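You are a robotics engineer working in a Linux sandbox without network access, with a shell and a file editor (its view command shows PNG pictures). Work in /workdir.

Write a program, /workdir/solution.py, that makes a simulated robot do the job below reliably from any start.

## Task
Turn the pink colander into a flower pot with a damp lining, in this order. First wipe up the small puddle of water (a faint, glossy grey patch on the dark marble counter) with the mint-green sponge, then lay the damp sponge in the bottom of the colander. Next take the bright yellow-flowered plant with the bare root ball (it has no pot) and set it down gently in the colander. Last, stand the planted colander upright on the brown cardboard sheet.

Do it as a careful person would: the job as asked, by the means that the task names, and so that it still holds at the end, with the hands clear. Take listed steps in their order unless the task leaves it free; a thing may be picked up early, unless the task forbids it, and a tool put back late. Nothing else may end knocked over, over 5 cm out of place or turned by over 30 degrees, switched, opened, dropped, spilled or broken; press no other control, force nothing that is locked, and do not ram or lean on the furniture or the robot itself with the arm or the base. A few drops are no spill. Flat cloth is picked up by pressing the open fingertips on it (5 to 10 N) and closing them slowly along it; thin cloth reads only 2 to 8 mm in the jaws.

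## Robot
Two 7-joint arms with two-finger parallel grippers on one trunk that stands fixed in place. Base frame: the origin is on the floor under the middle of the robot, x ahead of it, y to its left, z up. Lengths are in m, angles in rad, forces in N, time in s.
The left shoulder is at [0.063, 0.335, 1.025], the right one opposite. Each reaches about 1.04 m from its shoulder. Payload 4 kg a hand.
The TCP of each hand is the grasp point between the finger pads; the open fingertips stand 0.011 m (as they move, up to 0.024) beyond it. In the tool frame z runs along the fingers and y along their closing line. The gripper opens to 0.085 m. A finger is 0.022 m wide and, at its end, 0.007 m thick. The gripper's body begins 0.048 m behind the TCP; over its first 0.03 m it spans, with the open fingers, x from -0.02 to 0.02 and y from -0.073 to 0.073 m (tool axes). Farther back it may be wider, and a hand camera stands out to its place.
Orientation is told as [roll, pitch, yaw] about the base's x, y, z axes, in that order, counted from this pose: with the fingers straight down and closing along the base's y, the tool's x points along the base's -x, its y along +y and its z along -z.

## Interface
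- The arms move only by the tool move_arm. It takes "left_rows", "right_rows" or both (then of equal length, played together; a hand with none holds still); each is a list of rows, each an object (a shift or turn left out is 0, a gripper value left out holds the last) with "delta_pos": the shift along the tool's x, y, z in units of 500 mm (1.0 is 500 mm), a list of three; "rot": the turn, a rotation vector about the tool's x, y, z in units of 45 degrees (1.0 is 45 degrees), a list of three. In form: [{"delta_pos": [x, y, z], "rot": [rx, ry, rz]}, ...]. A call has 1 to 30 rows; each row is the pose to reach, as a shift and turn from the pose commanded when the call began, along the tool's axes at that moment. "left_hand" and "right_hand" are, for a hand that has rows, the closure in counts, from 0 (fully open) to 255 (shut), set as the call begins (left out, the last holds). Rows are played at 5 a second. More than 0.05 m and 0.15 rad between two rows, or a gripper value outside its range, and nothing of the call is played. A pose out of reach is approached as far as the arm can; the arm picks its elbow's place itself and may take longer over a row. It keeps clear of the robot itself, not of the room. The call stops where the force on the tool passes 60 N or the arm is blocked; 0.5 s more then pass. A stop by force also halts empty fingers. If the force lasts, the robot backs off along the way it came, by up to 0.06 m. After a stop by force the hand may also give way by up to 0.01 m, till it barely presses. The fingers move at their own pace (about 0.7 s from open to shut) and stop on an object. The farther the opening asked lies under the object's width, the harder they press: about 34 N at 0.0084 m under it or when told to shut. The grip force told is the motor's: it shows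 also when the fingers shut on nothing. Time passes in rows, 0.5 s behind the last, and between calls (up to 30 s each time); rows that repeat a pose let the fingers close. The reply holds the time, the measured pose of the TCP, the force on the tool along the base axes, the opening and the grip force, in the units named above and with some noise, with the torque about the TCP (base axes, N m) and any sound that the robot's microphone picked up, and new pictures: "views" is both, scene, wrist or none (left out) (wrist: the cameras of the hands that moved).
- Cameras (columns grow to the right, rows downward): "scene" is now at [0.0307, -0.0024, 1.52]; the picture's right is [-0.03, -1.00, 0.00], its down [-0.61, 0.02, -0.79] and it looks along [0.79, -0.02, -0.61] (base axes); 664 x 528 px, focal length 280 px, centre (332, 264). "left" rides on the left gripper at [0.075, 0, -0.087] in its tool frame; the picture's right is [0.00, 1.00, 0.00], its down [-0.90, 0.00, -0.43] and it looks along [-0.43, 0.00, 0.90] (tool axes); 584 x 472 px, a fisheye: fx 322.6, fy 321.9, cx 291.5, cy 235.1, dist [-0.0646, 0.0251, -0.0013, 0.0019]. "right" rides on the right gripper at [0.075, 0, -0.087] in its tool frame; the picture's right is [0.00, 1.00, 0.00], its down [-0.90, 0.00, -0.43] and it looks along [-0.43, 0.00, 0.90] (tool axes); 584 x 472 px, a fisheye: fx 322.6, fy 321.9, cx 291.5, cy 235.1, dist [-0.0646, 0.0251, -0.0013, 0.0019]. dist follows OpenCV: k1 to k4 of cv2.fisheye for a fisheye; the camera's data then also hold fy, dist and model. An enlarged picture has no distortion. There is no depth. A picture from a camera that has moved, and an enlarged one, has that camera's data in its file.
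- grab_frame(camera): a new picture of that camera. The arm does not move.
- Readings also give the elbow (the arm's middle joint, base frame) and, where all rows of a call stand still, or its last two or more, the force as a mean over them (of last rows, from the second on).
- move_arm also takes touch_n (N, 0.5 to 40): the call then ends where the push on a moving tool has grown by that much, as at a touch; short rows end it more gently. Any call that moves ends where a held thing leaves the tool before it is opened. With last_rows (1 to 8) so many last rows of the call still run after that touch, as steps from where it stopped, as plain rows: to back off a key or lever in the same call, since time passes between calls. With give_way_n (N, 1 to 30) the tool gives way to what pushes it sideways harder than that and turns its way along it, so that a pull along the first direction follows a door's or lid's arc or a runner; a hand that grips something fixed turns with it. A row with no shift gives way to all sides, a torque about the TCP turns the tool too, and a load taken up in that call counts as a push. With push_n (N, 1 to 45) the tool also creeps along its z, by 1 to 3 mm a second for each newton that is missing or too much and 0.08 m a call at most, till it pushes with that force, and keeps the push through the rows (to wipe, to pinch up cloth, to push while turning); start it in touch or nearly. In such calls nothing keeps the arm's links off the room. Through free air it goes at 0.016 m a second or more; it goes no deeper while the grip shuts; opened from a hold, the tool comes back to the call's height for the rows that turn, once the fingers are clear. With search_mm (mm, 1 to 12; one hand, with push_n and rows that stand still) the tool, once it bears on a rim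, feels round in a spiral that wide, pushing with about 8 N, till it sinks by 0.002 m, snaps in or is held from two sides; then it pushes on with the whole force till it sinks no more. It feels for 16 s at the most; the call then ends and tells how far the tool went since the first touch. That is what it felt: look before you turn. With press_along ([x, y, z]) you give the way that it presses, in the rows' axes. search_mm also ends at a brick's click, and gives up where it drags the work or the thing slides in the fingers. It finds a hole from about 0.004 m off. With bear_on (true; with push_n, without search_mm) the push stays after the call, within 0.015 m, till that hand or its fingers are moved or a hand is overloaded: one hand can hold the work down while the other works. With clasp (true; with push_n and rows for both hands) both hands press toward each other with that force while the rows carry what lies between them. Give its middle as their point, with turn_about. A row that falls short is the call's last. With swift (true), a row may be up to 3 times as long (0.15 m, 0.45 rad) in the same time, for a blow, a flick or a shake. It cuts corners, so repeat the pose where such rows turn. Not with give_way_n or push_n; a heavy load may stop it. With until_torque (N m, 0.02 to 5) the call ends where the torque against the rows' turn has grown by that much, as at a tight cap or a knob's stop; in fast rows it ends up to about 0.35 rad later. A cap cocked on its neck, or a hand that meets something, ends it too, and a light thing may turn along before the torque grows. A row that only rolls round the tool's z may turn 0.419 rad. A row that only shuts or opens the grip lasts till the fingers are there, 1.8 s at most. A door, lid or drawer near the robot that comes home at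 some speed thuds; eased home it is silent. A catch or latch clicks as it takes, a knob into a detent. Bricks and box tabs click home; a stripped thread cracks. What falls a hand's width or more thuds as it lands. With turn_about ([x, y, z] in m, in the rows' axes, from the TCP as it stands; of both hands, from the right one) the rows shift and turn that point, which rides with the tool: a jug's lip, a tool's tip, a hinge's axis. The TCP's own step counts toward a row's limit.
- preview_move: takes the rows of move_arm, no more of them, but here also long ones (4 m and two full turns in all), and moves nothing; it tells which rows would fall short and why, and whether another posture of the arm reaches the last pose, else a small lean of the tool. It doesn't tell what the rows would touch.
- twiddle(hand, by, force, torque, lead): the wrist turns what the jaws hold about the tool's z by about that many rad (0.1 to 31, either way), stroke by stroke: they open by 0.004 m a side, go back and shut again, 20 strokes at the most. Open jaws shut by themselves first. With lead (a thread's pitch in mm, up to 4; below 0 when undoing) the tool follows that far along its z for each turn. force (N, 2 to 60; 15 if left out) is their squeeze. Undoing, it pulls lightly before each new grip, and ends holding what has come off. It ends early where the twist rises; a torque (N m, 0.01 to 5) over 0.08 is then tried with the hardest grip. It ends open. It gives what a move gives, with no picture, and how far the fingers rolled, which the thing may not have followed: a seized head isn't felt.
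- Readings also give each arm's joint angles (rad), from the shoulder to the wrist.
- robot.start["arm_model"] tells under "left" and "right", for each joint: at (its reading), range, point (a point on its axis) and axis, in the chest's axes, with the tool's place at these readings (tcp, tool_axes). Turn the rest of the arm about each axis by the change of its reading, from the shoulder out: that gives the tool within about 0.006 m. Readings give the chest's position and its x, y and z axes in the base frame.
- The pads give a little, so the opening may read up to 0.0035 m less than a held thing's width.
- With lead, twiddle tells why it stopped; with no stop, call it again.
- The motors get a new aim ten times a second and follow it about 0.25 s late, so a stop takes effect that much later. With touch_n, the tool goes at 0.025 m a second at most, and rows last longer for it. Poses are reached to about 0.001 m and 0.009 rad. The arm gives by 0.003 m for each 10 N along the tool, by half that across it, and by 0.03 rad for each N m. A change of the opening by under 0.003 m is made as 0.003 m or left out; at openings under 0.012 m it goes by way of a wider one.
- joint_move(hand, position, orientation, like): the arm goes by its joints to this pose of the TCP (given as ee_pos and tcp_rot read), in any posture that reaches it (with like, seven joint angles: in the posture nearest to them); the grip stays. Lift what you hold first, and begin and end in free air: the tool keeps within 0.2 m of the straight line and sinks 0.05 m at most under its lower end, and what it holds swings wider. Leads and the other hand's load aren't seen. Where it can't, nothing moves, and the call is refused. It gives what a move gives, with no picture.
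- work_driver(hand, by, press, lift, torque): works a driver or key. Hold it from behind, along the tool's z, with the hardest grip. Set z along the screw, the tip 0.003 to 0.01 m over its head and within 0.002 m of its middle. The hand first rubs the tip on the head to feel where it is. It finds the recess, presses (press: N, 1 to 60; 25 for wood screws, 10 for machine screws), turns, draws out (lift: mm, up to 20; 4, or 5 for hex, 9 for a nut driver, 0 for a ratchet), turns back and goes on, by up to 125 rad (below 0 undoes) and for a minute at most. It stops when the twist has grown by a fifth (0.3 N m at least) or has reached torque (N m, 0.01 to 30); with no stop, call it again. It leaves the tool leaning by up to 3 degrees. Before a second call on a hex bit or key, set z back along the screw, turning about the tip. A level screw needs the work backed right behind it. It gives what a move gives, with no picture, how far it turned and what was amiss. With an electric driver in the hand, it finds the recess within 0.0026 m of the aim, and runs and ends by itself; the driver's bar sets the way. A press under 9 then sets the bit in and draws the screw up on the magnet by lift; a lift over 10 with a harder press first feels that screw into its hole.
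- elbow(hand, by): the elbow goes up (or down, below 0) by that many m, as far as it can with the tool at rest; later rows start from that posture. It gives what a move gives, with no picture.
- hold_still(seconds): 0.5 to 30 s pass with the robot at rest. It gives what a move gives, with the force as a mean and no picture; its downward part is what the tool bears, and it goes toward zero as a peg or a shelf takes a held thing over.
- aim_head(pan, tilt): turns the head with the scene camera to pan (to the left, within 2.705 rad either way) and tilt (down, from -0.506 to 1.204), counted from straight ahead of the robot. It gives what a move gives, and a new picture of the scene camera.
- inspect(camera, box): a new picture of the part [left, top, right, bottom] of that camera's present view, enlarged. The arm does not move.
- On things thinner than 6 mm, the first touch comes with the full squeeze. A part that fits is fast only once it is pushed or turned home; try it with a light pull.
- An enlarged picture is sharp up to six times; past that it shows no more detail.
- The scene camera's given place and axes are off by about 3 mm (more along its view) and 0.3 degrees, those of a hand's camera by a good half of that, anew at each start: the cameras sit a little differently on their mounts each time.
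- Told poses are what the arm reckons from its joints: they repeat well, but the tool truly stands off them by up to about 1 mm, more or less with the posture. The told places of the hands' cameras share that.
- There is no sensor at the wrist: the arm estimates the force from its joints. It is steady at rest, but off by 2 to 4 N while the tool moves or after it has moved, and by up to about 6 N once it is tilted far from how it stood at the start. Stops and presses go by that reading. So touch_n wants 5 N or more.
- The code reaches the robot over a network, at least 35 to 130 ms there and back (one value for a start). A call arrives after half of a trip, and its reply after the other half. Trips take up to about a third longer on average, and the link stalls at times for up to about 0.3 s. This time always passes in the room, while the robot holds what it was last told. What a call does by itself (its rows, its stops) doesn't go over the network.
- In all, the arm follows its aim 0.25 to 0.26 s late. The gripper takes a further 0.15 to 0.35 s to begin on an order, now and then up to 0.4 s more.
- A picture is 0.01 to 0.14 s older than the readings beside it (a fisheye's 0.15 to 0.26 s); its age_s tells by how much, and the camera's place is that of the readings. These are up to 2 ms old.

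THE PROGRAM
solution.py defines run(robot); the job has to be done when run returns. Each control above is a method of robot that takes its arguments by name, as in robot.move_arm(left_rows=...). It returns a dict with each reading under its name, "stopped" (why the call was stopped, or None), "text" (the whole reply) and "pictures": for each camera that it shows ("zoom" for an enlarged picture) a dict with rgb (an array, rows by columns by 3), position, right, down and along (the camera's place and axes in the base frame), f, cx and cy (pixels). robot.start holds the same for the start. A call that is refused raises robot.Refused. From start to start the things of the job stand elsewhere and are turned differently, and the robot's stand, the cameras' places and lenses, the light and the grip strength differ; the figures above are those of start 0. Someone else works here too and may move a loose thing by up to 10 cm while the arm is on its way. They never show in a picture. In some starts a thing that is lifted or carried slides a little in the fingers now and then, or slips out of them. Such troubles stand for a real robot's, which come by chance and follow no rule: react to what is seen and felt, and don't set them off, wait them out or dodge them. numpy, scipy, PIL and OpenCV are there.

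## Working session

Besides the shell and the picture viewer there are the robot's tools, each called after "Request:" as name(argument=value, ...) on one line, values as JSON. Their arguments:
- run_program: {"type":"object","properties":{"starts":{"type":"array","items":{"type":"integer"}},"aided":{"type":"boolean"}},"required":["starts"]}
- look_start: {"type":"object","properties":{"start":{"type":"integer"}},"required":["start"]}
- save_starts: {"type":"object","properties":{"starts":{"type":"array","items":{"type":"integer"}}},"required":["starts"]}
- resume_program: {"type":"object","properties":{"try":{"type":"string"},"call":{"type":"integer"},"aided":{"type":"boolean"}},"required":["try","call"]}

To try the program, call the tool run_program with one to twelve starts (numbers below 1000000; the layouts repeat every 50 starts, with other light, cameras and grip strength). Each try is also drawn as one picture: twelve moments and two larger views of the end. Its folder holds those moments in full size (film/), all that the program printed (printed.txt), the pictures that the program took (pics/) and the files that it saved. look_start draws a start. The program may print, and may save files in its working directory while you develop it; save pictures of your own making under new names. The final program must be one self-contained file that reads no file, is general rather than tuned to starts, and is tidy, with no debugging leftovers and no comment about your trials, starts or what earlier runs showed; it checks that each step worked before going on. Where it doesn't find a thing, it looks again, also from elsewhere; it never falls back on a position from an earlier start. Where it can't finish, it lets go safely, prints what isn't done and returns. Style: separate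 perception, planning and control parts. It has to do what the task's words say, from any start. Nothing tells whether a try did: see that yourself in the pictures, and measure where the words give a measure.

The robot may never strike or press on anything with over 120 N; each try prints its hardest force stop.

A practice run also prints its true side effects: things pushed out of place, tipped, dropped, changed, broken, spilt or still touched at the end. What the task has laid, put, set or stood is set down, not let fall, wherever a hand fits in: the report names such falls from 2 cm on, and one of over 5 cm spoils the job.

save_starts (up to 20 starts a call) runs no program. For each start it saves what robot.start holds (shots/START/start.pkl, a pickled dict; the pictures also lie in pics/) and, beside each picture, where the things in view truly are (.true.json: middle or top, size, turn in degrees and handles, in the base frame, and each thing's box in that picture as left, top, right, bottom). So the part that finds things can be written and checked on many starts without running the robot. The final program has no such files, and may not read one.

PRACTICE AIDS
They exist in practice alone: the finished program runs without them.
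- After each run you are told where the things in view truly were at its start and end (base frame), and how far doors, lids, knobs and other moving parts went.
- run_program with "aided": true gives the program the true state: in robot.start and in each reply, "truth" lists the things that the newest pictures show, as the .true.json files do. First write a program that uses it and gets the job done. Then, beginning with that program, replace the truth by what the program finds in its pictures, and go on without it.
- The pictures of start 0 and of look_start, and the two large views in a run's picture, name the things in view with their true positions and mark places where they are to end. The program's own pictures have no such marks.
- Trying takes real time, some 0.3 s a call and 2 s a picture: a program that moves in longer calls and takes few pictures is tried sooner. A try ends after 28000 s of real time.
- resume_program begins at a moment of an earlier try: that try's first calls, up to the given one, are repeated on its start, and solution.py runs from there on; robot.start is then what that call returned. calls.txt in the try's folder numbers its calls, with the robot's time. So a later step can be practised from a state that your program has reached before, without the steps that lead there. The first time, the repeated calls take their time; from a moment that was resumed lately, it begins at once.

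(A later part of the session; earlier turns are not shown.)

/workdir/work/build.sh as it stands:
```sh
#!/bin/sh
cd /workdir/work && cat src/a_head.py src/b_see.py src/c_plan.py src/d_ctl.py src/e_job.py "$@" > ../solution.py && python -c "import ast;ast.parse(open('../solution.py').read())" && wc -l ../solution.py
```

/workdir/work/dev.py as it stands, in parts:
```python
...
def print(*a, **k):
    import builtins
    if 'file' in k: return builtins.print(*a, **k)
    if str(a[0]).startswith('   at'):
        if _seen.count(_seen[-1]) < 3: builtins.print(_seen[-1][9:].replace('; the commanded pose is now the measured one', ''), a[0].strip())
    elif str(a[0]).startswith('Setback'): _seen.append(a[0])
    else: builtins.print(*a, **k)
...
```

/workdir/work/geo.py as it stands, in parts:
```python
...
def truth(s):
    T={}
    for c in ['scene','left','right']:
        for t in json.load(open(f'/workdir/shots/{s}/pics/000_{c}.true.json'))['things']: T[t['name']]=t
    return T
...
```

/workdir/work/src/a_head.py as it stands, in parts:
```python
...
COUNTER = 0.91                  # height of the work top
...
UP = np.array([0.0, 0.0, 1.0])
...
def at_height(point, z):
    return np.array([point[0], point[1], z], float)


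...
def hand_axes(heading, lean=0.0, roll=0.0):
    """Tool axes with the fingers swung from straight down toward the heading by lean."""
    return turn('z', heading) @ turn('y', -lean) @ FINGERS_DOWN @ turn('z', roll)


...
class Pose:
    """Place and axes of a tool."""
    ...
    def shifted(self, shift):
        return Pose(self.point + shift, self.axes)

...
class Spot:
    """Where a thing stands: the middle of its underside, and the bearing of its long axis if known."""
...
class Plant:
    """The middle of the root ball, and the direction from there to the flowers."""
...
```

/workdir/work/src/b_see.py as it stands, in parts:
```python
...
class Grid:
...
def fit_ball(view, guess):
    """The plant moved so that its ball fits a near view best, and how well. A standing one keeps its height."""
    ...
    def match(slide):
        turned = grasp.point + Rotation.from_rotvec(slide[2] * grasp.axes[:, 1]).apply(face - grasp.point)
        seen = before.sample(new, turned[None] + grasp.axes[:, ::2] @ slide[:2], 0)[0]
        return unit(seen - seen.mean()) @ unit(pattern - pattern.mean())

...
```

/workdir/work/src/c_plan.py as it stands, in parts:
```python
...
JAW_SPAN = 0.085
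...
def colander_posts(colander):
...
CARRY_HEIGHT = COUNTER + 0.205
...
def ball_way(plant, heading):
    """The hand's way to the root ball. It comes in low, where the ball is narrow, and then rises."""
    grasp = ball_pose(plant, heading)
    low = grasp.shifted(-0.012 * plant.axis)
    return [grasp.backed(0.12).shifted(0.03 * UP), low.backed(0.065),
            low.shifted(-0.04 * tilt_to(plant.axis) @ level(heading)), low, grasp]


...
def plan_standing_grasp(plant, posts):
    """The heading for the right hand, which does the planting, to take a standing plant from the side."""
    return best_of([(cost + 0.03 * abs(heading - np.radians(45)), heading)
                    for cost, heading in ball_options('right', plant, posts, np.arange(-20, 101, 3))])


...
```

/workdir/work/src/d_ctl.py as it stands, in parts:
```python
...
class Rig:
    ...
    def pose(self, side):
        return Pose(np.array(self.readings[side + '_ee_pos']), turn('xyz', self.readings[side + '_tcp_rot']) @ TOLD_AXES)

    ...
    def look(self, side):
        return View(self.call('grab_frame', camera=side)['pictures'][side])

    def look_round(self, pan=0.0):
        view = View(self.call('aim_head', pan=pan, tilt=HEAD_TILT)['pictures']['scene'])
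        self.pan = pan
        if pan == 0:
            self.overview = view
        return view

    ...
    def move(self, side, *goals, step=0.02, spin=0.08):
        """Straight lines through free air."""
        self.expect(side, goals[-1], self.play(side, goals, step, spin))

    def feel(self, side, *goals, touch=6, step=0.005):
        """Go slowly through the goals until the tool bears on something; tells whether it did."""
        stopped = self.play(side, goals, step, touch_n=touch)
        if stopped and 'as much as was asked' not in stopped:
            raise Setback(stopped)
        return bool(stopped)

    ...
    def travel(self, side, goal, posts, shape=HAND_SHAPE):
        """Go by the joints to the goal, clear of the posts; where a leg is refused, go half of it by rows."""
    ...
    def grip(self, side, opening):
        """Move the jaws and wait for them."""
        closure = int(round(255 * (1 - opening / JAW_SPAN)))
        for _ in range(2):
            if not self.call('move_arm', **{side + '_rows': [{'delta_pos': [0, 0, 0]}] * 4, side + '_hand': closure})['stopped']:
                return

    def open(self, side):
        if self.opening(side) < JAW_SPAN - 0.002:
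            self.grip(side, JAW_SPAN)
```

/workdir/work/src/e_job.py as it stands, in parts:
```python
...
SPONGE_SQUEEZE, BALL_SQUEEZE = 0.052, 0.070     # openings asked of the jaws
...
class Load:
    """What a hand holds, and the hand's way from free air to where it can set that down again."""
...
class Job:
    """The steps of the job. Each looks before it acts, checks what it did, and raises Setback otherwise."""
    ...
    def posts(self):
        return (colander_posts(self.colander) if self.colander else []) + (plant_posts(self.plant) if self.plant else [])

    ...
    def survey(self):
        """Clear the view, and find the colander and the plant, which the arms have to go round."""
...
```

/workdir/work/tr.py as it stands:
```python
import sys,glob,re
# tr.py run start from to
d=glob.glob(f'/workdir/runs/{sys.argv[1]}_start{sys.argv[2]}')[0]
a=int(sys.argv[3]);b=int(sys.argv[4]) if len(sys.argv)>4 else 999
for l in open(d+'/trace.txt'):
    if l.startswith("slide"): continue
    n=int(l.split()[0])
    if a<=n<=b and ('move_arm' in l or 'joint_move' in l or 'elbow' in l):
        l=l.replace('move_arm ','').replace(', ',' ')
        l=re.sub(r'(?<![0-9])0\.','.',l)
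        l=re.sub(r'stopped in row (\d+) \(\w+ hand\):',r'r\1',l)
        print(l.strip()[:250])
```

View /workdir/work/a.png

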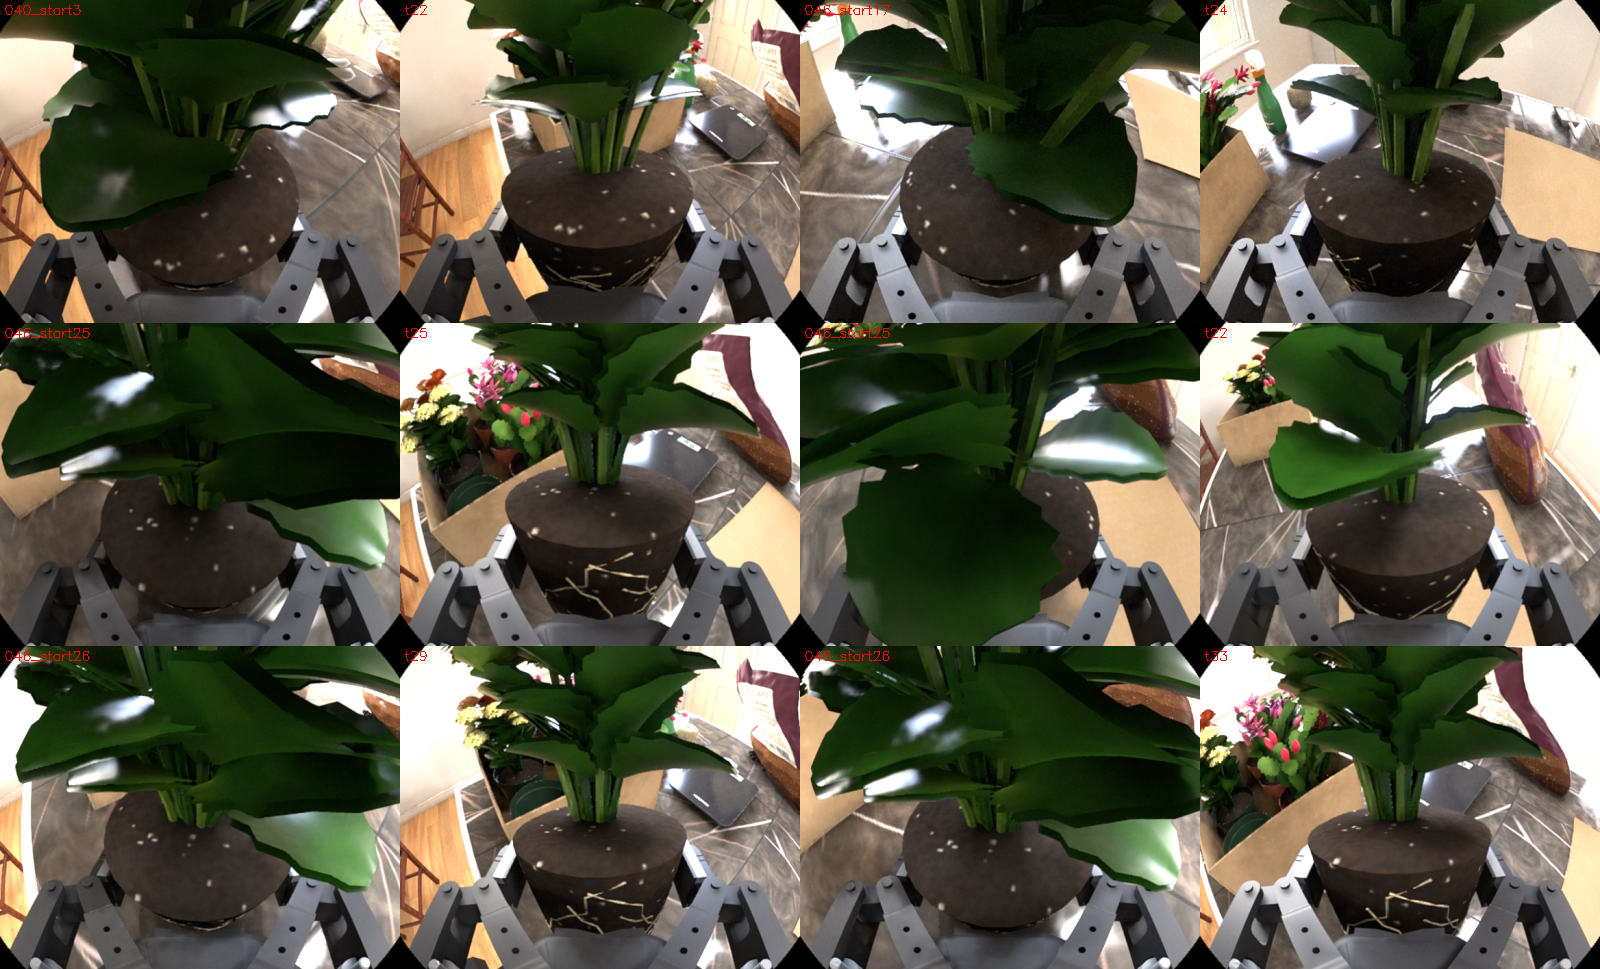

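```bash
cd /workdir/work; cat > x9.py <<'EOF'

LEAN = np.radians(85)
ATTEMPTS = 4
def _next(self):
    self.rig.look_round()
    self.survey()
    self.sheet = Spot(np.array([0.9, 0, .913]), 0.0)
    t = SPY.truth['yellow kalanchoe']
    if t['tilt'] > 5: return None
    self.plant = Plant(at_height(t['centre'], COUNTER + .035), UP)
    return self.pot
def pot(self):
    rig, side = self.rig, 'right'
    heading = plan_standing_grasp(self.plant, colander_posts(self.colander))
    rig.travel(side, ball_way(self.plant, heading)[0], self.posts())
    for k in range(4):
        for _ in range(2):
            plant, fit = fit_ball(rig.look(side), self.plant)
            self.plant, way = plant, ball_way(plant, heading)
            rig.move(side, way[1])
        rig.move(side, *way[2:], step=0.007)
        self.load = Load('plant', side, way)
        rig.grip(side, BALL_SQUEEZE)
        first, grasp = rig.look(side), rig.pose(side)
        up = Pose(at_height(grasp.point, CARRY_HEIGHT + .03), hand_axes(heading, LEAN))
        try:
            rig.move(side, Pose(grasp.point + 0.05 * UP, up.axes), step=0.01, spin=0.05)
            rig.look(side)
            rig.move(side, up, step=0.016)
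            rig.look(side)
            rig.move(side, up.shifted([0.05, -0.2, 0]), step=0.022)
            rig.look(side)
            rig.move(side, up, step=0.022)
        except Setback as e:
            print(e); raise SystemExit
        rig.look(side)
        rig.move(side, Pose(grasp.point + 0.05 * UP, hand_axes(heading, np.radians(76))), step=0.016)
        rig.feel(side, Pose(grasp.point, hand_axes(heading, np.radians(76))), touch=8)
        rig.grip(side, JAW_SPAN)
        rig.move(side, *way[-2::-1], step=0.008)
        rig.look(side)
        t = SPY.truth['yellow kalanchoe']
        if t['tilt'] > 5: raise SystemExit
    raise SystemExit
Job.next_step = _next
Job.pot = pot
_run2 = run
def run(robot):
    try: _run2(robot)
    except SystemExit: pass
EOF
./build.sh dev.py x9.py; grep -h '^slide \[' ../runs/04[056]_start{3,14,17,25,26}/trace.txt 2>/dev/null | awk '{ if ($0 !~ /\[ *-?0\.[0-9]? +-?0\.[0-9]? +-?0\.[0-9]? *\]/) print }'
```

```text
1535 ../solution.py
slide [ 3.9 -0.9 -1.4] 0.83 1005
slide [ 2.8 -6.6  3.8] 0.18 781
slide [ 6.  -3.  -1.7] 0.92 874
slide [ 6.4 -0.4  1. ] 0.84 847
slide [ 4.1 -0.6 -0.1] 0.96 798
slide [ 5.9 25.5 33.6] 0.42 893
slide [ 3.9 -4.  -6.5] 0.66 1012
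slide [ 3.1 -4.7  1.1] 0.06 977
slide [-7.  10.8 -8.4] 0.75 275
slide [ -5.8  -0.8 -29.8] 0.76 985
slide [ 4.9 -0.9 -0.9] 0.97 940
slide [ 36.2 -44.  -16.5] 0.17 959
slide [ 2.5  0.2 -1.2] 0.79 1081
```

Request:
run_program(starts=[3,10,11,12,14,17,20,25,26], aided=true)

```text
start 3: the program ran to its end; ended at 174 s after 90 calls; force stops 0; side effects: none; picture: runs/047_start3/film.png
truly, at the start (base frame, m): mint sponge middle [0.5, -0.32, 0.922]; colander middle [0.469, -0.054, 0.976], turned -88.0 degrees; yellow kalanchoe middle [0.429, 0.388, 1.023], turned -101.0 degrees; spray card top [0.825, 0.074, 0.913], turned 9.0 degrees
truly, at the end (base frame, m): mint sponge middle [0.5, -0.32, 0.922]; colander middle [0.469, -0.054, 0.976], turned -88.0 degrees; yellow kalanchoe middle [0.438, 0.41, 1.023], turned -95.0 degrees; spray card top [0.825, 0.074, 0.913], turned 9.0 degrees; nursery pot middle [0.514, 0.635, 0.958], turned 90.0 degrees; cream kalanchoe middle [0.501, 0.748, 1.032], turned 90.0 degrees; nursery pot middle [0.636, 0.635, 0.958], turned 90.0 degrees; red holiday cactus middle [0.687, 0.637, 1.028], turned 90.0 degrees; nursery pot middle [0.514, 0.746, 0.958], turned 90.0 degrees

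start 10: the program ran to its end; ended at 174 s after 90 calls; force stops 0; side effects: none; picture: runs/047_start10/film.png
truly, at the start (base frame, m): mint sponge middle [0.5, -0.37, 0.922]; colander middle [0.478, 0.005, 0.976], turned 77.0 degrees; yellow kalanchoe middle [0.572, 0.413, 1.023], turned 158.0 degrees; spray card top [0.871, 0.134, 0.913], turned 98.0 degrees
truly, at the end (base frame, m): mint sponge middle [0.5, -0.37, 0.922]; colander middle [0.478, 0.005, 0.976], turned 77.0 degrees; yellow kalanchoe middle [0.585, 0.426, 1.023], turned 161.0 degrees; spray card top [0.871, 0.134, 0.913], turned 98.0 degrees; nursery pot middle [0.514, 0.585, 0.958], turned 90.0 degrees; red holiday cactus middle [0.687, 0.587, 1.028], turned 90.0 degrees; nursery pot middle [0.636, 0.585, 0.958], turned 90.0 degrees; cream kalanchoe middle [0.501, 0.698, 1.032], turned 90.0 degrees; nursery pot middle [0.514, 0.696, 0.958], turned 90.0 degrees; flower box middle [0.575, 0.696, 0.979], turned 90.0 degrees; pink holiday cactus middle [0.684, 0.695, 1.043], turned 90.0 degrees; nursery pot middle [0.636, 0.696, 0.958], turned 90.0 degrees; kitchen scale middle [0.89, 0.48, 0.919], turned 90.0 degrees; orange mini rose middle [0.503, 0.818, 1.043], turned 90.0 degrees; nursery pot middle [0.514, 0.807, 0.958], turned 90.0 degrees
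truly, parts that move: plant mister trigger turns from 0 (shut) to 20 (open) degrees: -0 at the start, -0 to -0 on the way, -0 at the end

start 11: the program ran to its end; ended at 167 s after 91 calls; force stops 0; side effects: none; picture: runs/047_start11/film.png
truly, at the start (base frame, m): mint sponge middle [0.45, -0.32, 0.922]; colander middle [0.419, 0.065, 0.976], turned 91.0 degrees; yellow kalanchoe middle [0.414, 0.423, 1.023], turned 68.0 degrees; spray card top [0.808, 0.089, 0.913], turned 1.0 degrees
truly, at the end (base frame, m): mint sponge middle [0.45, -0.32, 0.922]; colander middle [0.419, 0.065, 0.976], turned 91.0 degrees; yellow kalanchoe middle [0.425, 0.443, 1.023], turned 63.0 degrees; spray card top [0.808, 0.089, 0.913], turned 1.0 degrees; nursery pot middle [0.464, 0.635, 0.958], turned 90.0 degrees; nursery pot middle [0.586, 0.635, 0.958], turned 90.0 degrees; red holiday cactus middle [0.637, 0.637, 1.028], turned 90.0 degrees; cream kalanchoe middle [0.451, 0.748, 1.032], turned 90.0 degrees; nursery pot middle [0.464, 0.746, 0.958], turned 90.0 degrees; orange mini rose middle [0.453, 0.868, 1.043], turned 90.0 degrees; nursery pot middle [0.464, 0.857, 0.958], turned 90.0 degrees; flower box middle [0.525, 0.746, 0.979], turned 90.0 degrees

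start 12: the program ran to its end; ended at 158 s after 82 calls; force stops 0; side effects: kalanchoe yellow was dropped, not set down; picture: runs/047_start12/film.png
truly, at the start (base frame, m): mint sponge middle [0.45, -0.37, 0.922]; colander middle [0.428, 0.026, 0.976], turned 77.0 degrees; yellow kalanchoe middle [0.507, 0.42, 1.023], turned -108.0 degrees; spray card top [0.805, 0.102, 0.913], turned 91.0 degrees
truly, at the end (base frame, m): mint sponge middle [0.45, -0.37, 0.922]; colander middle [0.428, 0.026, 0.976], turned 77.0 degrees; yellow kalanchoe middle [0.799, 0.408, 0.987], turned 134.0 degrees; spray card top [0.805, 0.102, 0.913], turned 91.0 degrees; scrap cardboard sheet middle [0.805, 0.102, 0.912], turned 91.0 degrees; cream kalanchoe middle [0.451, 0.698, 1.032], turned 90.0 degrees; red holiday cactus middle [0.637, 0.587, 1.028], turned 90.0 degrees; orange mini rose middle [0.453, 0.818, 1.043], turned 90.0 degrees; nursery pot middle [0.464, 0.696, 0.958], turned 90.0 degrees; nursery pot middle [0.586, 0.585, 0.958], turned 90.0 degrees; nursery pot middle [0.464, 0.585, 0.958], turned 90.0 degrees; nursery pot middle [0.464, 0.807, 0.958], turned 90.0 degrees; flower box middle [0.525, 0.696, 0.979], turned 90.0 degrees
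truly, parts that move: plant mister trigger turns from 0 (shut) to 20 (open) degrees: -0 at the start, -0 to -0 on the way, -0 at the end
stopped in row 12 (right hand): the held thing left the tool; the commanded pose is now the measured one

start 14: the program ran to its end; ended at 182 s after 90 calls; force stops 0; side effects: none; picture: runs/047_start14/film.png
truly, at the start (base frame, m): mint sponge middle [0.5, -0.32, 0.922]; colander middle [0.487, -0.079, 0.976], turned 85.0 degrees; yellow kalanchoe middle [0.409, 0.478, 1.023], turned -165.0 degrees; spray card top [0.835, 0.145, 0.913], turned -77.0 degrees
truly, at the end (base frame, m): mint sponge middle [0.5, -0.32, 0.922]; colander middle [0.487, -0.079, 0.976], turned 85.0 degrees; yellow kalanchoe middle [0.405, 0.501, 1.023], turned -158.0 degrees; spray card top [0.835, 0.145, 0.913], turned -77.0 degrees; nursery pot middle [0.636, 0.635, 0.958], turned 90.0 degrees; red holiday cactus middle [0.687, 0.637, 1.028], turned 90.0 degrees; cream kalanchoe middle [0.501, 0.748, 1.032], turned 90.0 degrees; nursery pot middle [0.514, 0.746, 0.958], turned 90.0 degrees; flower box middle [0.575, 0.746, 0.979], turned 90.0 degrees; nursery pot middle [0.636, 0.746, 0.958], turned 90.0 degrees; pink holiday cactus middle [0.684, 0.745, 1.043], turned 90.0 degrees

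start 17: the program ran to its end; ended at 80 s after 40 calls; force stops 0; side effects: kalanchoe yellow is still touched; picture: runs/047_start17/film.png
truly, at the start (base frame, m): mint sponge middle [0.5, -0.37, 0.922]; colander middle [0.508, -0.095, 0.976], turned 166.0 degrees; yellow kalanchoe middle [0.615, 0.206, 1.023], turned 153.0 degrees; spray card top [0.888, -0.088, 0.913], turned -93.0 degrees
truly, at the end (base frame, m): mint sponge middle [0.5, -0.37, 0.922]; colander middle [0.508, -0.095, 0.976], turned 166.0 degrees; yellow kalanchoe middle [0.531, 0.181, 1.171], turned 153.0 degrees; spray card top [0.888, -0.088, 0.913], turned -93.0 degrees; red holiday cactus middle [0.687, 0.587, 1.028], turned 90.0 degrees; nursery pot middle [0.636, 0.585, 0.958], turned 90.0 degrees; nursery pot middle [0.514, 0.585, 0.958], turned 90.0 degrees; cream kalanchoe middle [0.501, 0.698, 1.032], turned 90.0 degrees; orange mini rose middle [0.503, 0.818, 1.043], turned 90.0 degrees; nursery pot middle [0.514, 0.696, 0.958], turned 90.0 degrees; kitchen scale middle [0.89, 0.48, 0.919], turned 90.0 degrees
stopped in row 7 (right hand): the held thing left the tool; the commanded pose is now the measured one

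start 20: the program ran to its end; ended at 172 s after 89 calls; force stops 0; side effects: none; picture: runs/047_start20/film.png
truly, at the start (base frame, m): mint sponge middle [0.5, -0.32, 0.922]; colander middle [0.477, 0.022, 0.976], turned 170.0 degrees; yellow kalanchoe middle [0.61, 0.364, 1.023], turned -145.0 degrees; spray card top [0.876, 0.121, 0.913], turned -84.0 degrees
truly, at the end (base frame, m): mint sponge middle [0.5, -0.32, 0.922]; colander middle [0.477, 0.022, 0.976], turned 170.0 degrees; yellow kalanchoe middle [0.624, 0.376, 1.023], turned -145.0 degrees; spray card top [0.876, 0.121, 0.913], turned -84.0 degrees; nursery pot middle [0.514, 0.635, 0.958], turned 90.0 degrees; red holiday cactus middle [0.687, 0.637, 1.028], turned 90.0 degrees; nursery pot middle [0.636, 0.635, 0.958], turned 90.0 degrees; cream kalanchoe middle [0.501, 0.748, 1.032], turned 90.0 degrees; nursery pot middle [0.514, 0.746, 0.958], turned 90.0 degrees; flower box middle [0.575, 0.746, 0.979], turned 90.0 degrees; pink holiday cactus middle [0.684, 0.745, 1.043], turned 90.0 degrees; nursery pot middle [0.636, 0.746, 0.958], turned 90.0 degrees; kitchen scale middle [0.89, 0.53, 0.919], turned 90.0 degrees; scrap cardboard sheet middle [0.876, 0.121, 0.912], turned -84.0 degrees
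truly, parts that move: plant mister trigger turns from 0 (shut) to 20 (open) degrees: -0 at the start, -0 to -0 on the way, -0 at the end

start 25: the program ran to its end; ended at 168 s after 90 calls; force stops 0; side effects: none; picture: runs/047_start25/film.png
truly, at the start (base frame, m): mint sponge middle [0.45, -0.37, 0.922]; colander middle [0.402, -0.074, 0.976], turned 94.0 degrees; yellow kalanchoe middle [0.501, 0.379, 1.023], turned 42.0 degrees; spray card top [0.811, 0.11, 0.913], turned 77.0 degrees
truly, at the end (base frame, m): mint sponge middle [0.45, -0.37, 0.922]; colander middle [0.402, -0.074, 0.976], turned 94.0 degrees; yellow kalanchoe middle [0.517, 0.4, 1.023], turned 52.0 degrees; spray card top [0.811, 0.11, 0.913], turned 77.0 degrees; nursery pot middle [0.464, 0.585, 0.958], turned 90.0 degrees; red holiday cactus middle [0.637, 0.587, 1.028], turned 90.0 degrees; nursery pot middle [0.586, 0.585, 0.958], turned 90.0 degrees; cream kalanchoe middle [0.451, 0.698, 1.032], turned 90.0 degrees; nursery pot middle [0.464, 0.696, 0.958], turned 90.0 degrees; orange mini rose middle [0.453, 0.818, 1.043], turned 90.0 degrees; flower box middle [0.525, 0.696, 0.979], turned 90.0 degrees; pink holiday cactus middle [0.634, 0.695, 1.043], turned 90.0 degrees; nursery pot middle [0.586, 0.696, 0.958], turned 90.0 degrees; nursery pot middle [0.464, 0.807, 0.958], turned 90.0 degrees; scrap cardboard sheet middle [0.811, 0.11, 0.912], turned 77.0 degrees; kitchen scale middle [0.84, 0.48, 0.919], turned 90.0 degrees

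start 26: the program ran to its end; ended at 190 s after 109 calls; force stops 0; side effects: none; picture: runs/047_start26/film.png
truly, at the start (base frame, m): mint sponge middle [0.45, -0.42, 0.922]; colander middle [0.455, -0.087, 0.976], turned 26.0 degrees; yellow kalanchoe middle [0.43, 0.361, 1.023], turned 41.0 degrees; spray card top [0.823, -0.08, 0.913], turned 90.0 degrees
truly, at the end (base frame, m): mint sponge middle [0.45, -0.42, 0.922]; colander middle [0.455, -0.087, 0.976], turned 26.0 degrees; yellow kalanchoe middle [0.452, 0.383, 0.972], turned 123.0 degrees; spray card top [0.823, -0.08, 0.913], turned 90.0 degrees; nursery pot middle [0.462, 0.545, 0.958], turned 89.0 degrees; cream kalanchoe middle [0.45, 0.658, 1.033], turned 89.0 degrees; nursery pot middle [0.583, 0.542, 0.958], turned 89.0 degrees; red holiday cactus middle [0.635, 0.543, 1.029], turned 89.0 degrees; orange mini rose middle [0.455, 0.779, 1.045], turned 89.0 degrees; nursery pot middle [0.464, 0.656, 0.958], turned 89.0 degrees; nursery pot middle [0.467, 0.767, 0.958], turned 89.0 degrees; flower box middle [0.525, 0.654, 0.979], turned 89.0 degrees
stopped in row 5 (right hand): the held thing left the tool. at 85 pot
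```

```bash
cd /workdir/work; cat > t12.py <<'EOF'
import re,glob,sys,numpy as np
for d in sorted(sum([glob.glob(f'/workdir/runs/{r}_*') for r in sys.argv[1:]],[])):
    L=open(d+'/trace.txt').read().split('\n'); out=[]; cur=[]
    for i,l in enumerate(L):
        m=re.match(r"(\d+) ([\d.]+) (\S+) (\w+) ([lr]) (\[.*?\]) F (\[.*?\]) w ([\d.]+) g ([\d.]+).*ye(\[.*?\]) (\S+) t(\S+)",l)
        if not m: continue
        n,t,tag,k,h,p,F,w,g,y,yaw,tilt=m.groups(); p=np.array(eval(p)); y=np.array(eval(y)); w=float(w); g=float(g)
        if tag.startswith(('pot','raise')) and (g>8 or (cur and w<0.0848)):
            cur.append(f"{w*1e3:.1f}{'!' if g<8 else ''}/{np.linalg.norm(y-p)*1e3:.0f}/{tilt}")
        elif cur: out.append(' '.join(cur)+f'  -> t{tilt}'); cur=[]
    if cur: out.append(' '.join(cur))
    print(d[14:]); print(*['   '+o for o in out],sep='\n')
EOF
python t12.py 047
```

```text
047_start10
   81.1/70/0 81.1/70/14 81.1/70/15 81.1/70/15 81.1/70/15 81.1/70/6 81.1/70/6  -> t0
   81.1/71/0 81.1/71/15 78.0/80/15 77.2/83/15 77.2/83/15 77.2/83/6 77.2/83/6  -> t0
   81.1/71/0 81.1/70/15 81.1/71/15 81.1/71/15 79.2/77/15 79.2/78/5 79.2/78/5  -> t0
   81.5/71/0 81.5/70/15 81.5/70/15 81.5/70/15 81.5/70/15 81.5/70/6 81.5/70/6  -> t0
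047_start11
   80.6/71/0 78.7/76/14 78.7/76/15 78.7/76/15 77.1/80/15 77.1/81/6 77.1/80/6  -> t0
   80.6/71/0 80.6/71/15 78.1/78/16 78.1/78/15 78.1/78/16 78.1/78/7 78.1/78/7  -> t0
   80.3/71/0 80.3/71/15 80.3/71/15 80.3/71/15 80.3/71/15 80.3/70/6 80.3/71/5  -> t0
   80.6/70/0 80.6/70/15 80.6/71/15 80.6/70/15 80.6/70/15 80.6/70/6 80.6/70/6  -> t0
047_start12
   81.3/71/0 82.3/66/11 82.3/66/10 81.6/69/10 80.2/73/9 80.2/72/18 80.2/73/18  -> t11
   81.3/71/0 81.3/71/15 81.3/71/15 70.4/105/2 70.4/105/2 70.4/104/11 70.4/105/11  -> t0
   81.3/71/0 81.3/71/15 81.3/71/15 81.3/71/15 81.3/71/15 81.3/71/6 81.3/71/6  -> t0
   81.3/72/0 81.3/72/15 81.3/72/15 69.7!/311/103
047_start14
   80.8/70/0 80.8/69/15 80.8/70/15 80.8/69/15 79.5/72/15 79.5/73/6 79.5/73/6  -> t0
   80.3/71/0 80.3/71/14 80.3/71/15 80.3/71/15 80.3/71/15 80.3/71/6 80.3/71/6  -> t0
   80.8/71/0 80.8/71/16 80.8/71/15 80.8/70/15 80.8/70/15 80.8/71/6 80.8/70/6  -> t0
   80.8/71/0 80.8/70/15 80.8/71/15 78.7/78/15 76.5/84/16 76.5/85/7 74.4/91/6  -> t1
047_start17
   80.8/72/0 80.8/71/16 80.8/71/16 80.8/71/15 80.8/71/16 80.8/71/6 85.1/51/9  -> t8
   80.8/71/0 82.4/67/12 70.4!/104/27
047_start20
   81.6/71/0 81.6/70/15 81.6/70/15 81.6/70/15 81.6/71/15 81.6/71/6 81.6/71/6  -> t0
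   81.1/72/0 81.1/71/15 81.1/71/15 81.1/71/15 81.1/72/15 81.1/71/6 81.1/71/6  -> t0
   80.9/73/0 80.9/73/15 80.9/73/15 80.9/72/15 80.9/73/15 80.9/73/6 80.9/72/6  -> t0
   81.1/72/0 81.1/72/14 81.1/71/15 81.1/71/14 81.1/72/14 78.0/81/5 78.0/81/5  -> t0
047_start25
   81.2/72/0 81.2/72/15 81.2/71/15 81.2/72/15 81.2/72/15 81.2/71/6 81.2/71/6  -> t0
   81.9/70/0 81.9/70/14 81.5/69/24 81.5/69/24 81.5/69/24 81.5/68/15 81.5/69/15  -> t0
   81.5/71/0 81.5/71/15 81.5/71/15 81.5/70/14 81.5/71/15 81.5/70/6 81.5/71/6  -> t0
   81.2/72/0 81.2/71/15 81.2/71/15 79.4/75/16 79.4/75/16 79.4/74/7 79.4/75/6  -> t0
047_start26
   81.6/72/0 83.3/66/10 83.3/68/10 82.3/68/10 80.2/74/9 80.2/73/0 80.2/73/0  -> t0
   81.3/72/0 81.3/72/15 79.2/78/14 79.2/78/13 79.2/77/13 79.2/77/5 79.2/77/4  -> t0
   81.3/71/0 81.3/70/15 81.3/70/15 81.3/71/15 79.9/75/14 79.9/74/5 79.9/75/6  -> t0
   81.3/71/0 79.2/77/13 79.2/77/13 73.1/95/3 72.4/98/3 81.3/70/4 81.3/70/16 81.3/71/16 81.3/70/15 77.5/82/40 77.5/81/40 77.5/81/25 77.5/82/25 77.5/82/25 77.5/81/25 76.5/85/38 76.5/85/38  -> t42
047_start3
   81.1/71/0 81.1/71/15 81.1/71/15 79.9/74/16 79.9/74/16 78.0/79/8 78.0/79/8  -> t0
   81.1/71/0 79.2/76/16 77.5/81/17 77.5/81/17 77.5/81/17 77.5/81/8 77.5/81/7  -> t0
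   80.9/71/0 80.9/72/15 80.9/71/16 80.9/71/15 80.9/71/15 80.9/71/6 80.9/71/6  -> t0
   80.9/72/0 82.3/67/10 81.1/70/9 80.4/72/9 80.4/72/9 80.4/72/1 80.4/72/1  -> t0
```

```bash
cd /workdir/work; sed -i 's/        rig.grip(side, BALL_SQUEEZE)/        rig.grip(side, 0.079)/' x9.py; ./build.sh dev.py x9.py
```

```text
1535 ../solution.py
```

Request:
run_program(starts=[3,11,12,14,17,25,26], aided=true)

```text
start 3: the program ran to its end; ended at 170 s after 90 calls; force stops 0; side effects: none; picture: runs/048_start3/film.png
truly, at the start (base frame, m): mint sponge middle [0.5, -0.32, 0.922]; colander middle [0.469, -0.054, 0.976], turned -88.0 degrees; yellow kalanchoe middle [0.429, 0.388, 1.023], turned -101.0 degrees; spray card top [0.825, 0.074, 0.913], turned 9.0 degrees
truly, at the end (base frame, m): mint sponge middle [0.5, -0.32, 0.922]; colander middle [0.469, -0.054, 0.976], turned -88.0 degrees; yellow kalanchoe middle [0.433, 0.404, 1.023], turned -94.0 degrees; spray card top [0.825, 0.074, 0.913], turned 9.0 degrees; nursery pot middle [0.514, 0.635, 0.958], turned 90.0 degrees; cream kalanchoe middle [0.501, 0.748, 1.032], turned 90.0 degrees; nursery pot middle [0.636, 0.635, 0.958], turned 90.0 degrees; red holiday cactus middle [0.687, 0.637, 1.028], turned 90.0 degrees; nursery pot middle [0.514, 0.746, 0.958], turned 90.0 degrees

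start 11: the program ran to its end; ended at 168 s after 91 calls; force stops 0; side effects: none; picture: runs/048_start11/film.png
truly, at the start (base frame, m): mint sponge middle [0.45, -0.32, 0.922]; colander middle [0.419, 0.065, 0.976], turned 91.0 degrees; yellow kalanchoe middle [0.414, 0.423, 1.023], turned 68.0 degrees; spray card top [0.808, 0.089, 0.913], turned 1.0 degrees
truly, at the end (base frame, m): mint sponge middle [0.45, -0.32, 0.922]; colander middle [0.419, 0.065, 0.976], turned 91.0 degrees; yellow kalanchoe middle [0.422, 0.433, 1.023], turned 66.0 degrees; spray card top [0.808, 0.089, 0.913], turned 1.0 degrees; nursery pot middle [0.464, 0.635, 0.958], turned 90.0 degrees; cream kalanchoe middle [0.451, 0.748, 1.032], turned 90.0 degrees; nursery pot middle [0.586, 0.635, 0.958], turned 90.0 degrees; red holiday cactus middle [0.637, 0.637, 1.028], turned 90.0 degrees; nursery pot middle [0.464, 0.746, 0.958], turned 90.0 degrees; orange mini rose middle [0.453, 0.868, 1.043], turned 90.0 degrees; nursery pot middle [0.464, 0.857, 0.958], turned 90.0 degrees; flower box middle [0.525, 0.746, 0.979], turned 90.0 degrees

start 12: the program ran to its end; ended at 182 s after 93 calls; force stops 0; side effects: none; picture: runs/048_start12/film.png
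truly, at the start (base frame, m): mint sponge middle [0.45, -0.37, 0.922]; colander middle [0.428, 0.026, 0.976], turned 77.0 degrees; yellow kalanchoe middle [0.507, 0.42, 1.023], turned -108.0 degrees; spray card top [0.805, 0.102, 0.913], turned 91.0 degrees
truly, at the end (base frame, m): mint sponge middle [0.45, -0.37, 0.922]; colander middle [0.428, 0.026, 0.976], turned 77.0 degrees; yellow kalanchoe middle [0.506, 0.424, 1.023], turned -107.0 degrees; spray card top [0.805, 0.102, 0.913], turned 91.0 degrees; nursery pot middle [0.464, 0.585, 0.958], turned 90.0 degrees; nursery pot middle [0.586, 0.585, 0.958], turned 90.0 degrees; red holiday cactus middle [0.637, 0.587, 1.028], turned 90.0 degrees; cream kalanchoe middle [0.451, 0.698, 1.032], turned 90.0 degrees; nursery pot middle [0.464, 0.696, 0.958], turned 90.0 degrees; flower box middle [0.525, 0.696, 0.979], turned 90.0 degrees; pink holiday cactus middle [0.634, 0.695, 1.043], turned 90.0 degrees; nursery pot middle [0.586, 0.696, 0.958], turned 90.0 degrees; orange mini rose middle [0.453, 0.818, 1.043], turned 90.0 degrees; nursery pot middle [0.464, 0.807, 0.958], turned 90.0 degrees
truly, parts that move: plant mister trigger turns from 0 (shut) to 20 (open) degrees: -0 at the start, -0 to -0 on the way, -0 at the end

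start 14: the program ran to its end; ended at 180 s after 92 calls; force stops 0; side effects: none; picture: runs/048_start14/film.png
truly, at the start (base frame, m): mint sponge middle [0.5, -0.32, 0.922]; colander middle [0.487, -0.079, 0.976], turned 85.0 degrees; yellow kalanchoe middle [0.409, 0.478, 1.023], turned -165.0 degrees; spray card top [0.835, 0.145, 0.913], turned -77.0 degrees
truly, at the end (base frame, m): mint sponge middle [0.5, -0.32, 0.922]; colander middle [0.487, -0.079, 0.976], turned 85.0 degrees; yellow kalanchoe middle [0.401, 0.49, 1.023], turned -158.0 degrees; spray card top [0.835, 0.145, 0.913], turned -77.0 degrees; nursery pot middle [0.514, 0.635, 0.958], turned 90.0 degrees; nursery pot middle [0.636, 0.635, 0.958], turned 90.0 degrees; red holiday cactus middle [0.687, 0.637, 1.028], turned 90.0 degrees; cream kalanchoe middle [0.501, 0.748, 1.032], turned 90.0 degrees; nursery pot middle [0.514, 0.746, 0.958], turned 90.0 degrees; flower box middle [0.575, 0.746, 0.979], turned 90.0 degrees

start 17: the program ran to its end; ended at 176 s after 89 calls; force stops 0; side effects: none; picture: runs/048_start17/film.png
truly, at the start (base frame, m): mint sponge middle [0.5, -0.37, 0.922]; colander middle [0.508, -0.095, 0.976], turned 166.0 degrees; yellow kalanchoe middle [0.615, 0.206, 1.023], turned 153.0 degrees; spray card top [0.888, -0.088, 0.913], turned -93.0 degrees
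truly, at the end (base frame, m): mint sponge middle [0.5, -0.37, 0.922]; colander middle [0.508, -0.095, 0.976], turned 166.0 degrees; yellow kalanchoe middle [0.623, 0.21, 1.023], turned 153.0 degrees; spray card top [0.888, -0.088, 0.913], turned -93.0 degrees; nursery pot middle [0.514, 0.585, 0.958], turned 90.0 degrees; cream kalanchoe middle [0.501, 0.698, 1.032], turned 90.0 degrees; red holiday cactus middle [0.687, 0.587, 1.028], turned 90.0 degrees; nursery pot middle [0.636, 0.585, 0.958], turned 90.0 degrees; orange mini rose middle [0.503, 0.818, 1.043], turned 90.0 degrees; nursery pot middle [0.514, 0.696, 0.958], turned 90.0 degrees

start 25: the program ran to its end; ended at 46 s after 22 calls; force stops 0; side effects: kalanchoe yellow is still touched; picture: runs/048_start25/film.png
truly, at the start (base frame, m): mint sponge middle [0.45, -0.37, 0.922]; colander middle [0.402, -0.074, 0.976], turned 94.0 degrees; yellow kalanchoe middle [0.501, 0.379, 1.023], turned 42.0 degrees; spray card top [0.811, 0.11, 0.913], turned 77.0 degrees
truly, at the end (base frame, m): mint sponge middle [0.45, -0.37, 0.922]; colander middle [0.402, -0.074, 0.976], turned 94.0 degrees; yellow kalanchoe middle [0.531, 0.281, 1.137], turned 40.0 degrees; spray card top [0.811, 0.11, 0.913], turned 77.0 degrees; red holiday cactus middle [0.637, 0.587, 1.028], turned 90.0 degrees; cream kalanchoe middle [0.451, 0.698, 1.032], turned 90.0 degrees; nursery pot middle [0.586, 0.585, 0.958], turned 90.0 degrees; nursery pot middle [0.464, 0.585, 0.958], turned 90.0 degrees; scrap cardboard sheet middle [0.811, 0.11, 0.912], turned 77.0 degrees; orange mini rose middle [0.453, 0.818, 1.043], turned 90.0 degrees; nursery pot middle [0.464, 0.696, 0.958], turned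 90.0 degrees; nursery pot middle [0.464, 0.807, 0.958], turned 90.0 degrees; kitchen scale middle [0.84, 0.48, 0.919], turned 90.0 degrees; flower box middle [0.525, 0.696, 0.979], turned 90.0 degrees
stopped in row 7 (right hand): the held thing left the tool; the commanded pose is now the measured one

start 26: the program ran to its end; ended at 184 s after 91 calls; force stops 0; side effects: none; picture: runs/048_start26/film.png
truly, at the start (base frame, m): mint sponge middle [0.45, -0.42, 0.922]; colander middle [0.455, -0.087, 0.976], turned 26.0 degrees; yellow kalanchoe middle [0.43, 0.361, 1.023], turned 41.0 degrees; spray card top [0.823, -0.08, 0.913], turned 90.0 degrees
truly, at the end (base frame, m): mint sponge middle [0.45, -0.42, 0.922]; colander middle [0.455, -0.087, 0.976], turned 26.0 degrees; yellow kalanchoe middle [0.439, 0.374, 1.023], turned 58.0 degrees; spray card top [0.823, -0.08, 0.913], turned 90.0 degrees; nursery pot middle [0.464, 0.535, 0.958], turned 90.0 degrees; nursery pot middle [0.586, 0.535, 0.958], turned 90.0 degrees; red holiday cactus middle [0.637, 0.537, 1.028], turned 90.0 degrees; cream kalanchoe middle [0.451, 0.648, 1.032], turned 90.0 degrees; orange mini rose middle [0.453, 0.768, 1.043], turned 90.0 degrees; nursery pot middle [0.464, 0.646, 0.958], turned 90.0 degrees; nursery pot middle [0.464, 0.757, 0.958], turned 90.0 degrees; flower box middle [0.525, 0.646, 0.979], turned 90.0 degrees; pink holiday cactus middle [0.634, 0.645, 1.043], turned 90.0 degrees; nursery pot middle [0.586, 0.646, 0.958], turned 90.0 degrees
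```

```bash
cd /workdir/work; python t12.py 048
```

```text
048_start11
   80.3/72/3  -> t0
   80.3/71/0 80.3/71/15 80.3/71/15 80.3/71/15 80.3/71/15 80.3/71/6 80.3/71/6  -> t0
   80.3/71/13 80.3/71/13 80.3/71/13 80.3/71/13 80.3/72/3 80.3/71/4  -> t0
   80.3/72/13 80.3/71/13 80.3/72/13 80.3/72/13 80.3/71/4 80.3/71/4  -> t0
048_start12
   81.3/72/0 81.3/71/14 81.3/72/14 85.7/55/2  -> t2
   85.7/57/10 85.7/57/10  -> t9
   81.3/71/0 81.3/71/15 85.7/57/2 85.7/57/2 85.7/56/2 85.7/57/10 85.7/57/10  -> t10
   81.3/72/0 81.3/71/15 81.3/71/15 80.2/73/14 80.2/74/14 80.2/74/5 80.2/73/5  -> t0
   81.3/72/0 83.3/63/12 83.3/63/11 83.3/64/11 83.3/63/11 83.3/63/20 83.3/63/20  -> t17
048_start14
   80.8/71/0 80.8/71/15 80.8/70/15 80.8/70/15 80.8/71/15 85.6/57/2 85.6/58/0  -> t0
   80.3/72/0 80.3/72/15 80.3/72/15 80.3/71/15 80.3/72/15 80.3/72/6 80.3/72/6  -> t0
   81.3/71/0 81.3/70/15 81.3/71/15 81.3/71/15 81.3/71/15 81.3/71/6 81.3/70/6  -> t0
   81.3/71/0 81.3/71/15 81.3/70/15 81.3/70/15 85.6/56/1 85.6/56/8 85.6/56/8  -> t7
048_start17
   81.2/71/0 81.2/70/15 81.2/71/15 81.2/70/15 81.2/70/15 81.2/71/6 81.2/71/6  -> t0
   81.2/71/0 81.2/71/15 81.2/70/15 81.2/70/15 81.2/70/15 81.2/71/6 81.2/70/6  -> t0
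   81.2/72/0 81.2/71/15 81.2/71/15 81.2/71/15 84.1/63/15 84.1/63/6 84.1/64/5  -> t0
   80.8/71/0 80.8/71/15 82.8/67/14 82.8/67/14 82.8/66/14 82.8/66/5 82.4/67/3  -> t0
048_start25

048_start26
   85.3/58/6 85.3/58/15 85.3/58/15  -> t14
   84.0/64/23 84.0/64/14 84.0/64/13  -> t0
048_start3
   81.1/71/0 81.1/71/15 80.4/73/16 80.4/73/16 80.4/73/16 80.4/73/7 80.4/72/7  -> t1
   81.1/71/0 81.1/71/14 81.1/71/15 81.1/71/15 81.1/71/15 80.4/73/5 80.4/73/5  -> t0
   82.3/64/2 82.3/64/2 82.3/65/2 82.3/65/2 82.3/65/10 82.3/65/10  -> t4
   81.1/71/0 81.1/71/15 81.1/70/15 81.1/70/15 81.1/70/15 81.1/70/6 81.1/70/6  -> t0
```

```bash
cd /workdir/work; python tr.py 048 25 14 30 | sed 's/q \[[^]]*\]//; s/co\[[^y]*//' | cut -c1-150; grep -h ' pot move_arm' ../runs/048_start*/trace.txt | awk '{for(i=1;i<=NF;i++) if($i=="g" && $(i-1)<0.083) print $(i-1), int($(i+1)/3)*3}' | sort | uniq -c | tr '\n' ';'
sed -i 's/        rig.grip(side, 0.079)/        rig.grip(side, 0.07); rig.grip(side, rig.opening(side) - 0.0025)/; s/^LEAN = .*/LEAN = np.radians(70)/' x9.py; sed -i 's/np.radians(76)/np.radians(80)/g' x9.py; ./build.sh dev.py x9.py; sed -i 's/(g>8 or/((g>3 and w<0.0848) or/' t12.py
```

```text
14 33.5 pot r [.4661 .3219 .9633] F [-.8 -1.3 -2.3] w .0851 g .0  | ye[.501 .379 1.023] 42.0 t0
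15 37.5 pot r [.508 .3666 .9532] F [-1.4 .5 -3.0] w .0851 g .1  | ye[.501 .379 1.023] 42.0 t0
16 39.4 pot r [.5085 .3666 .9524] F [-1.1 -.4 -2.2] w .0812 g 4.2  | ye[.501 .38 1.023] 43.0 t0
18 41.7 pot r [.5084 .3667 1.0022] F [.1 .5 -5.6] w .0812 g 4.5  | ye[.486 .365 1.07] 43.0 t17
20 44.5 pot r [.5077 .3664 1.1451] F [-1.3 .3 -7.2] w .0812 g 3.9  | ye[.485 .365 1.213] 43.0 t17
22 46.4 pot r [.5354 .2573 1.1447] F [-1.3 .3 -5.2] w .0801 g 1.4  | ye[.531 .281 1.137] 40.0 t24 STOP r7 the held thing left the tool; the commanded 
      1 0.0801 0;      4 0.0802 18;      8 0.0803 0;      6 0.0803 15;      8 0.0803 18;     13 0.0803 21;      1 0.0804 0;      2 0.0804 15;      5 0.0804 33;      7 0.0808 18;     14 0.0811 18;     17 0.0812 18;      1 0.0812 21;      3 0.0812 3;     20 0.0813 18;      2 0.0813 3;     20 0.0816 3;      6 0.0823 18;      1 0.0824 18;      4 0.0828 18;1535 ../solution.py
```

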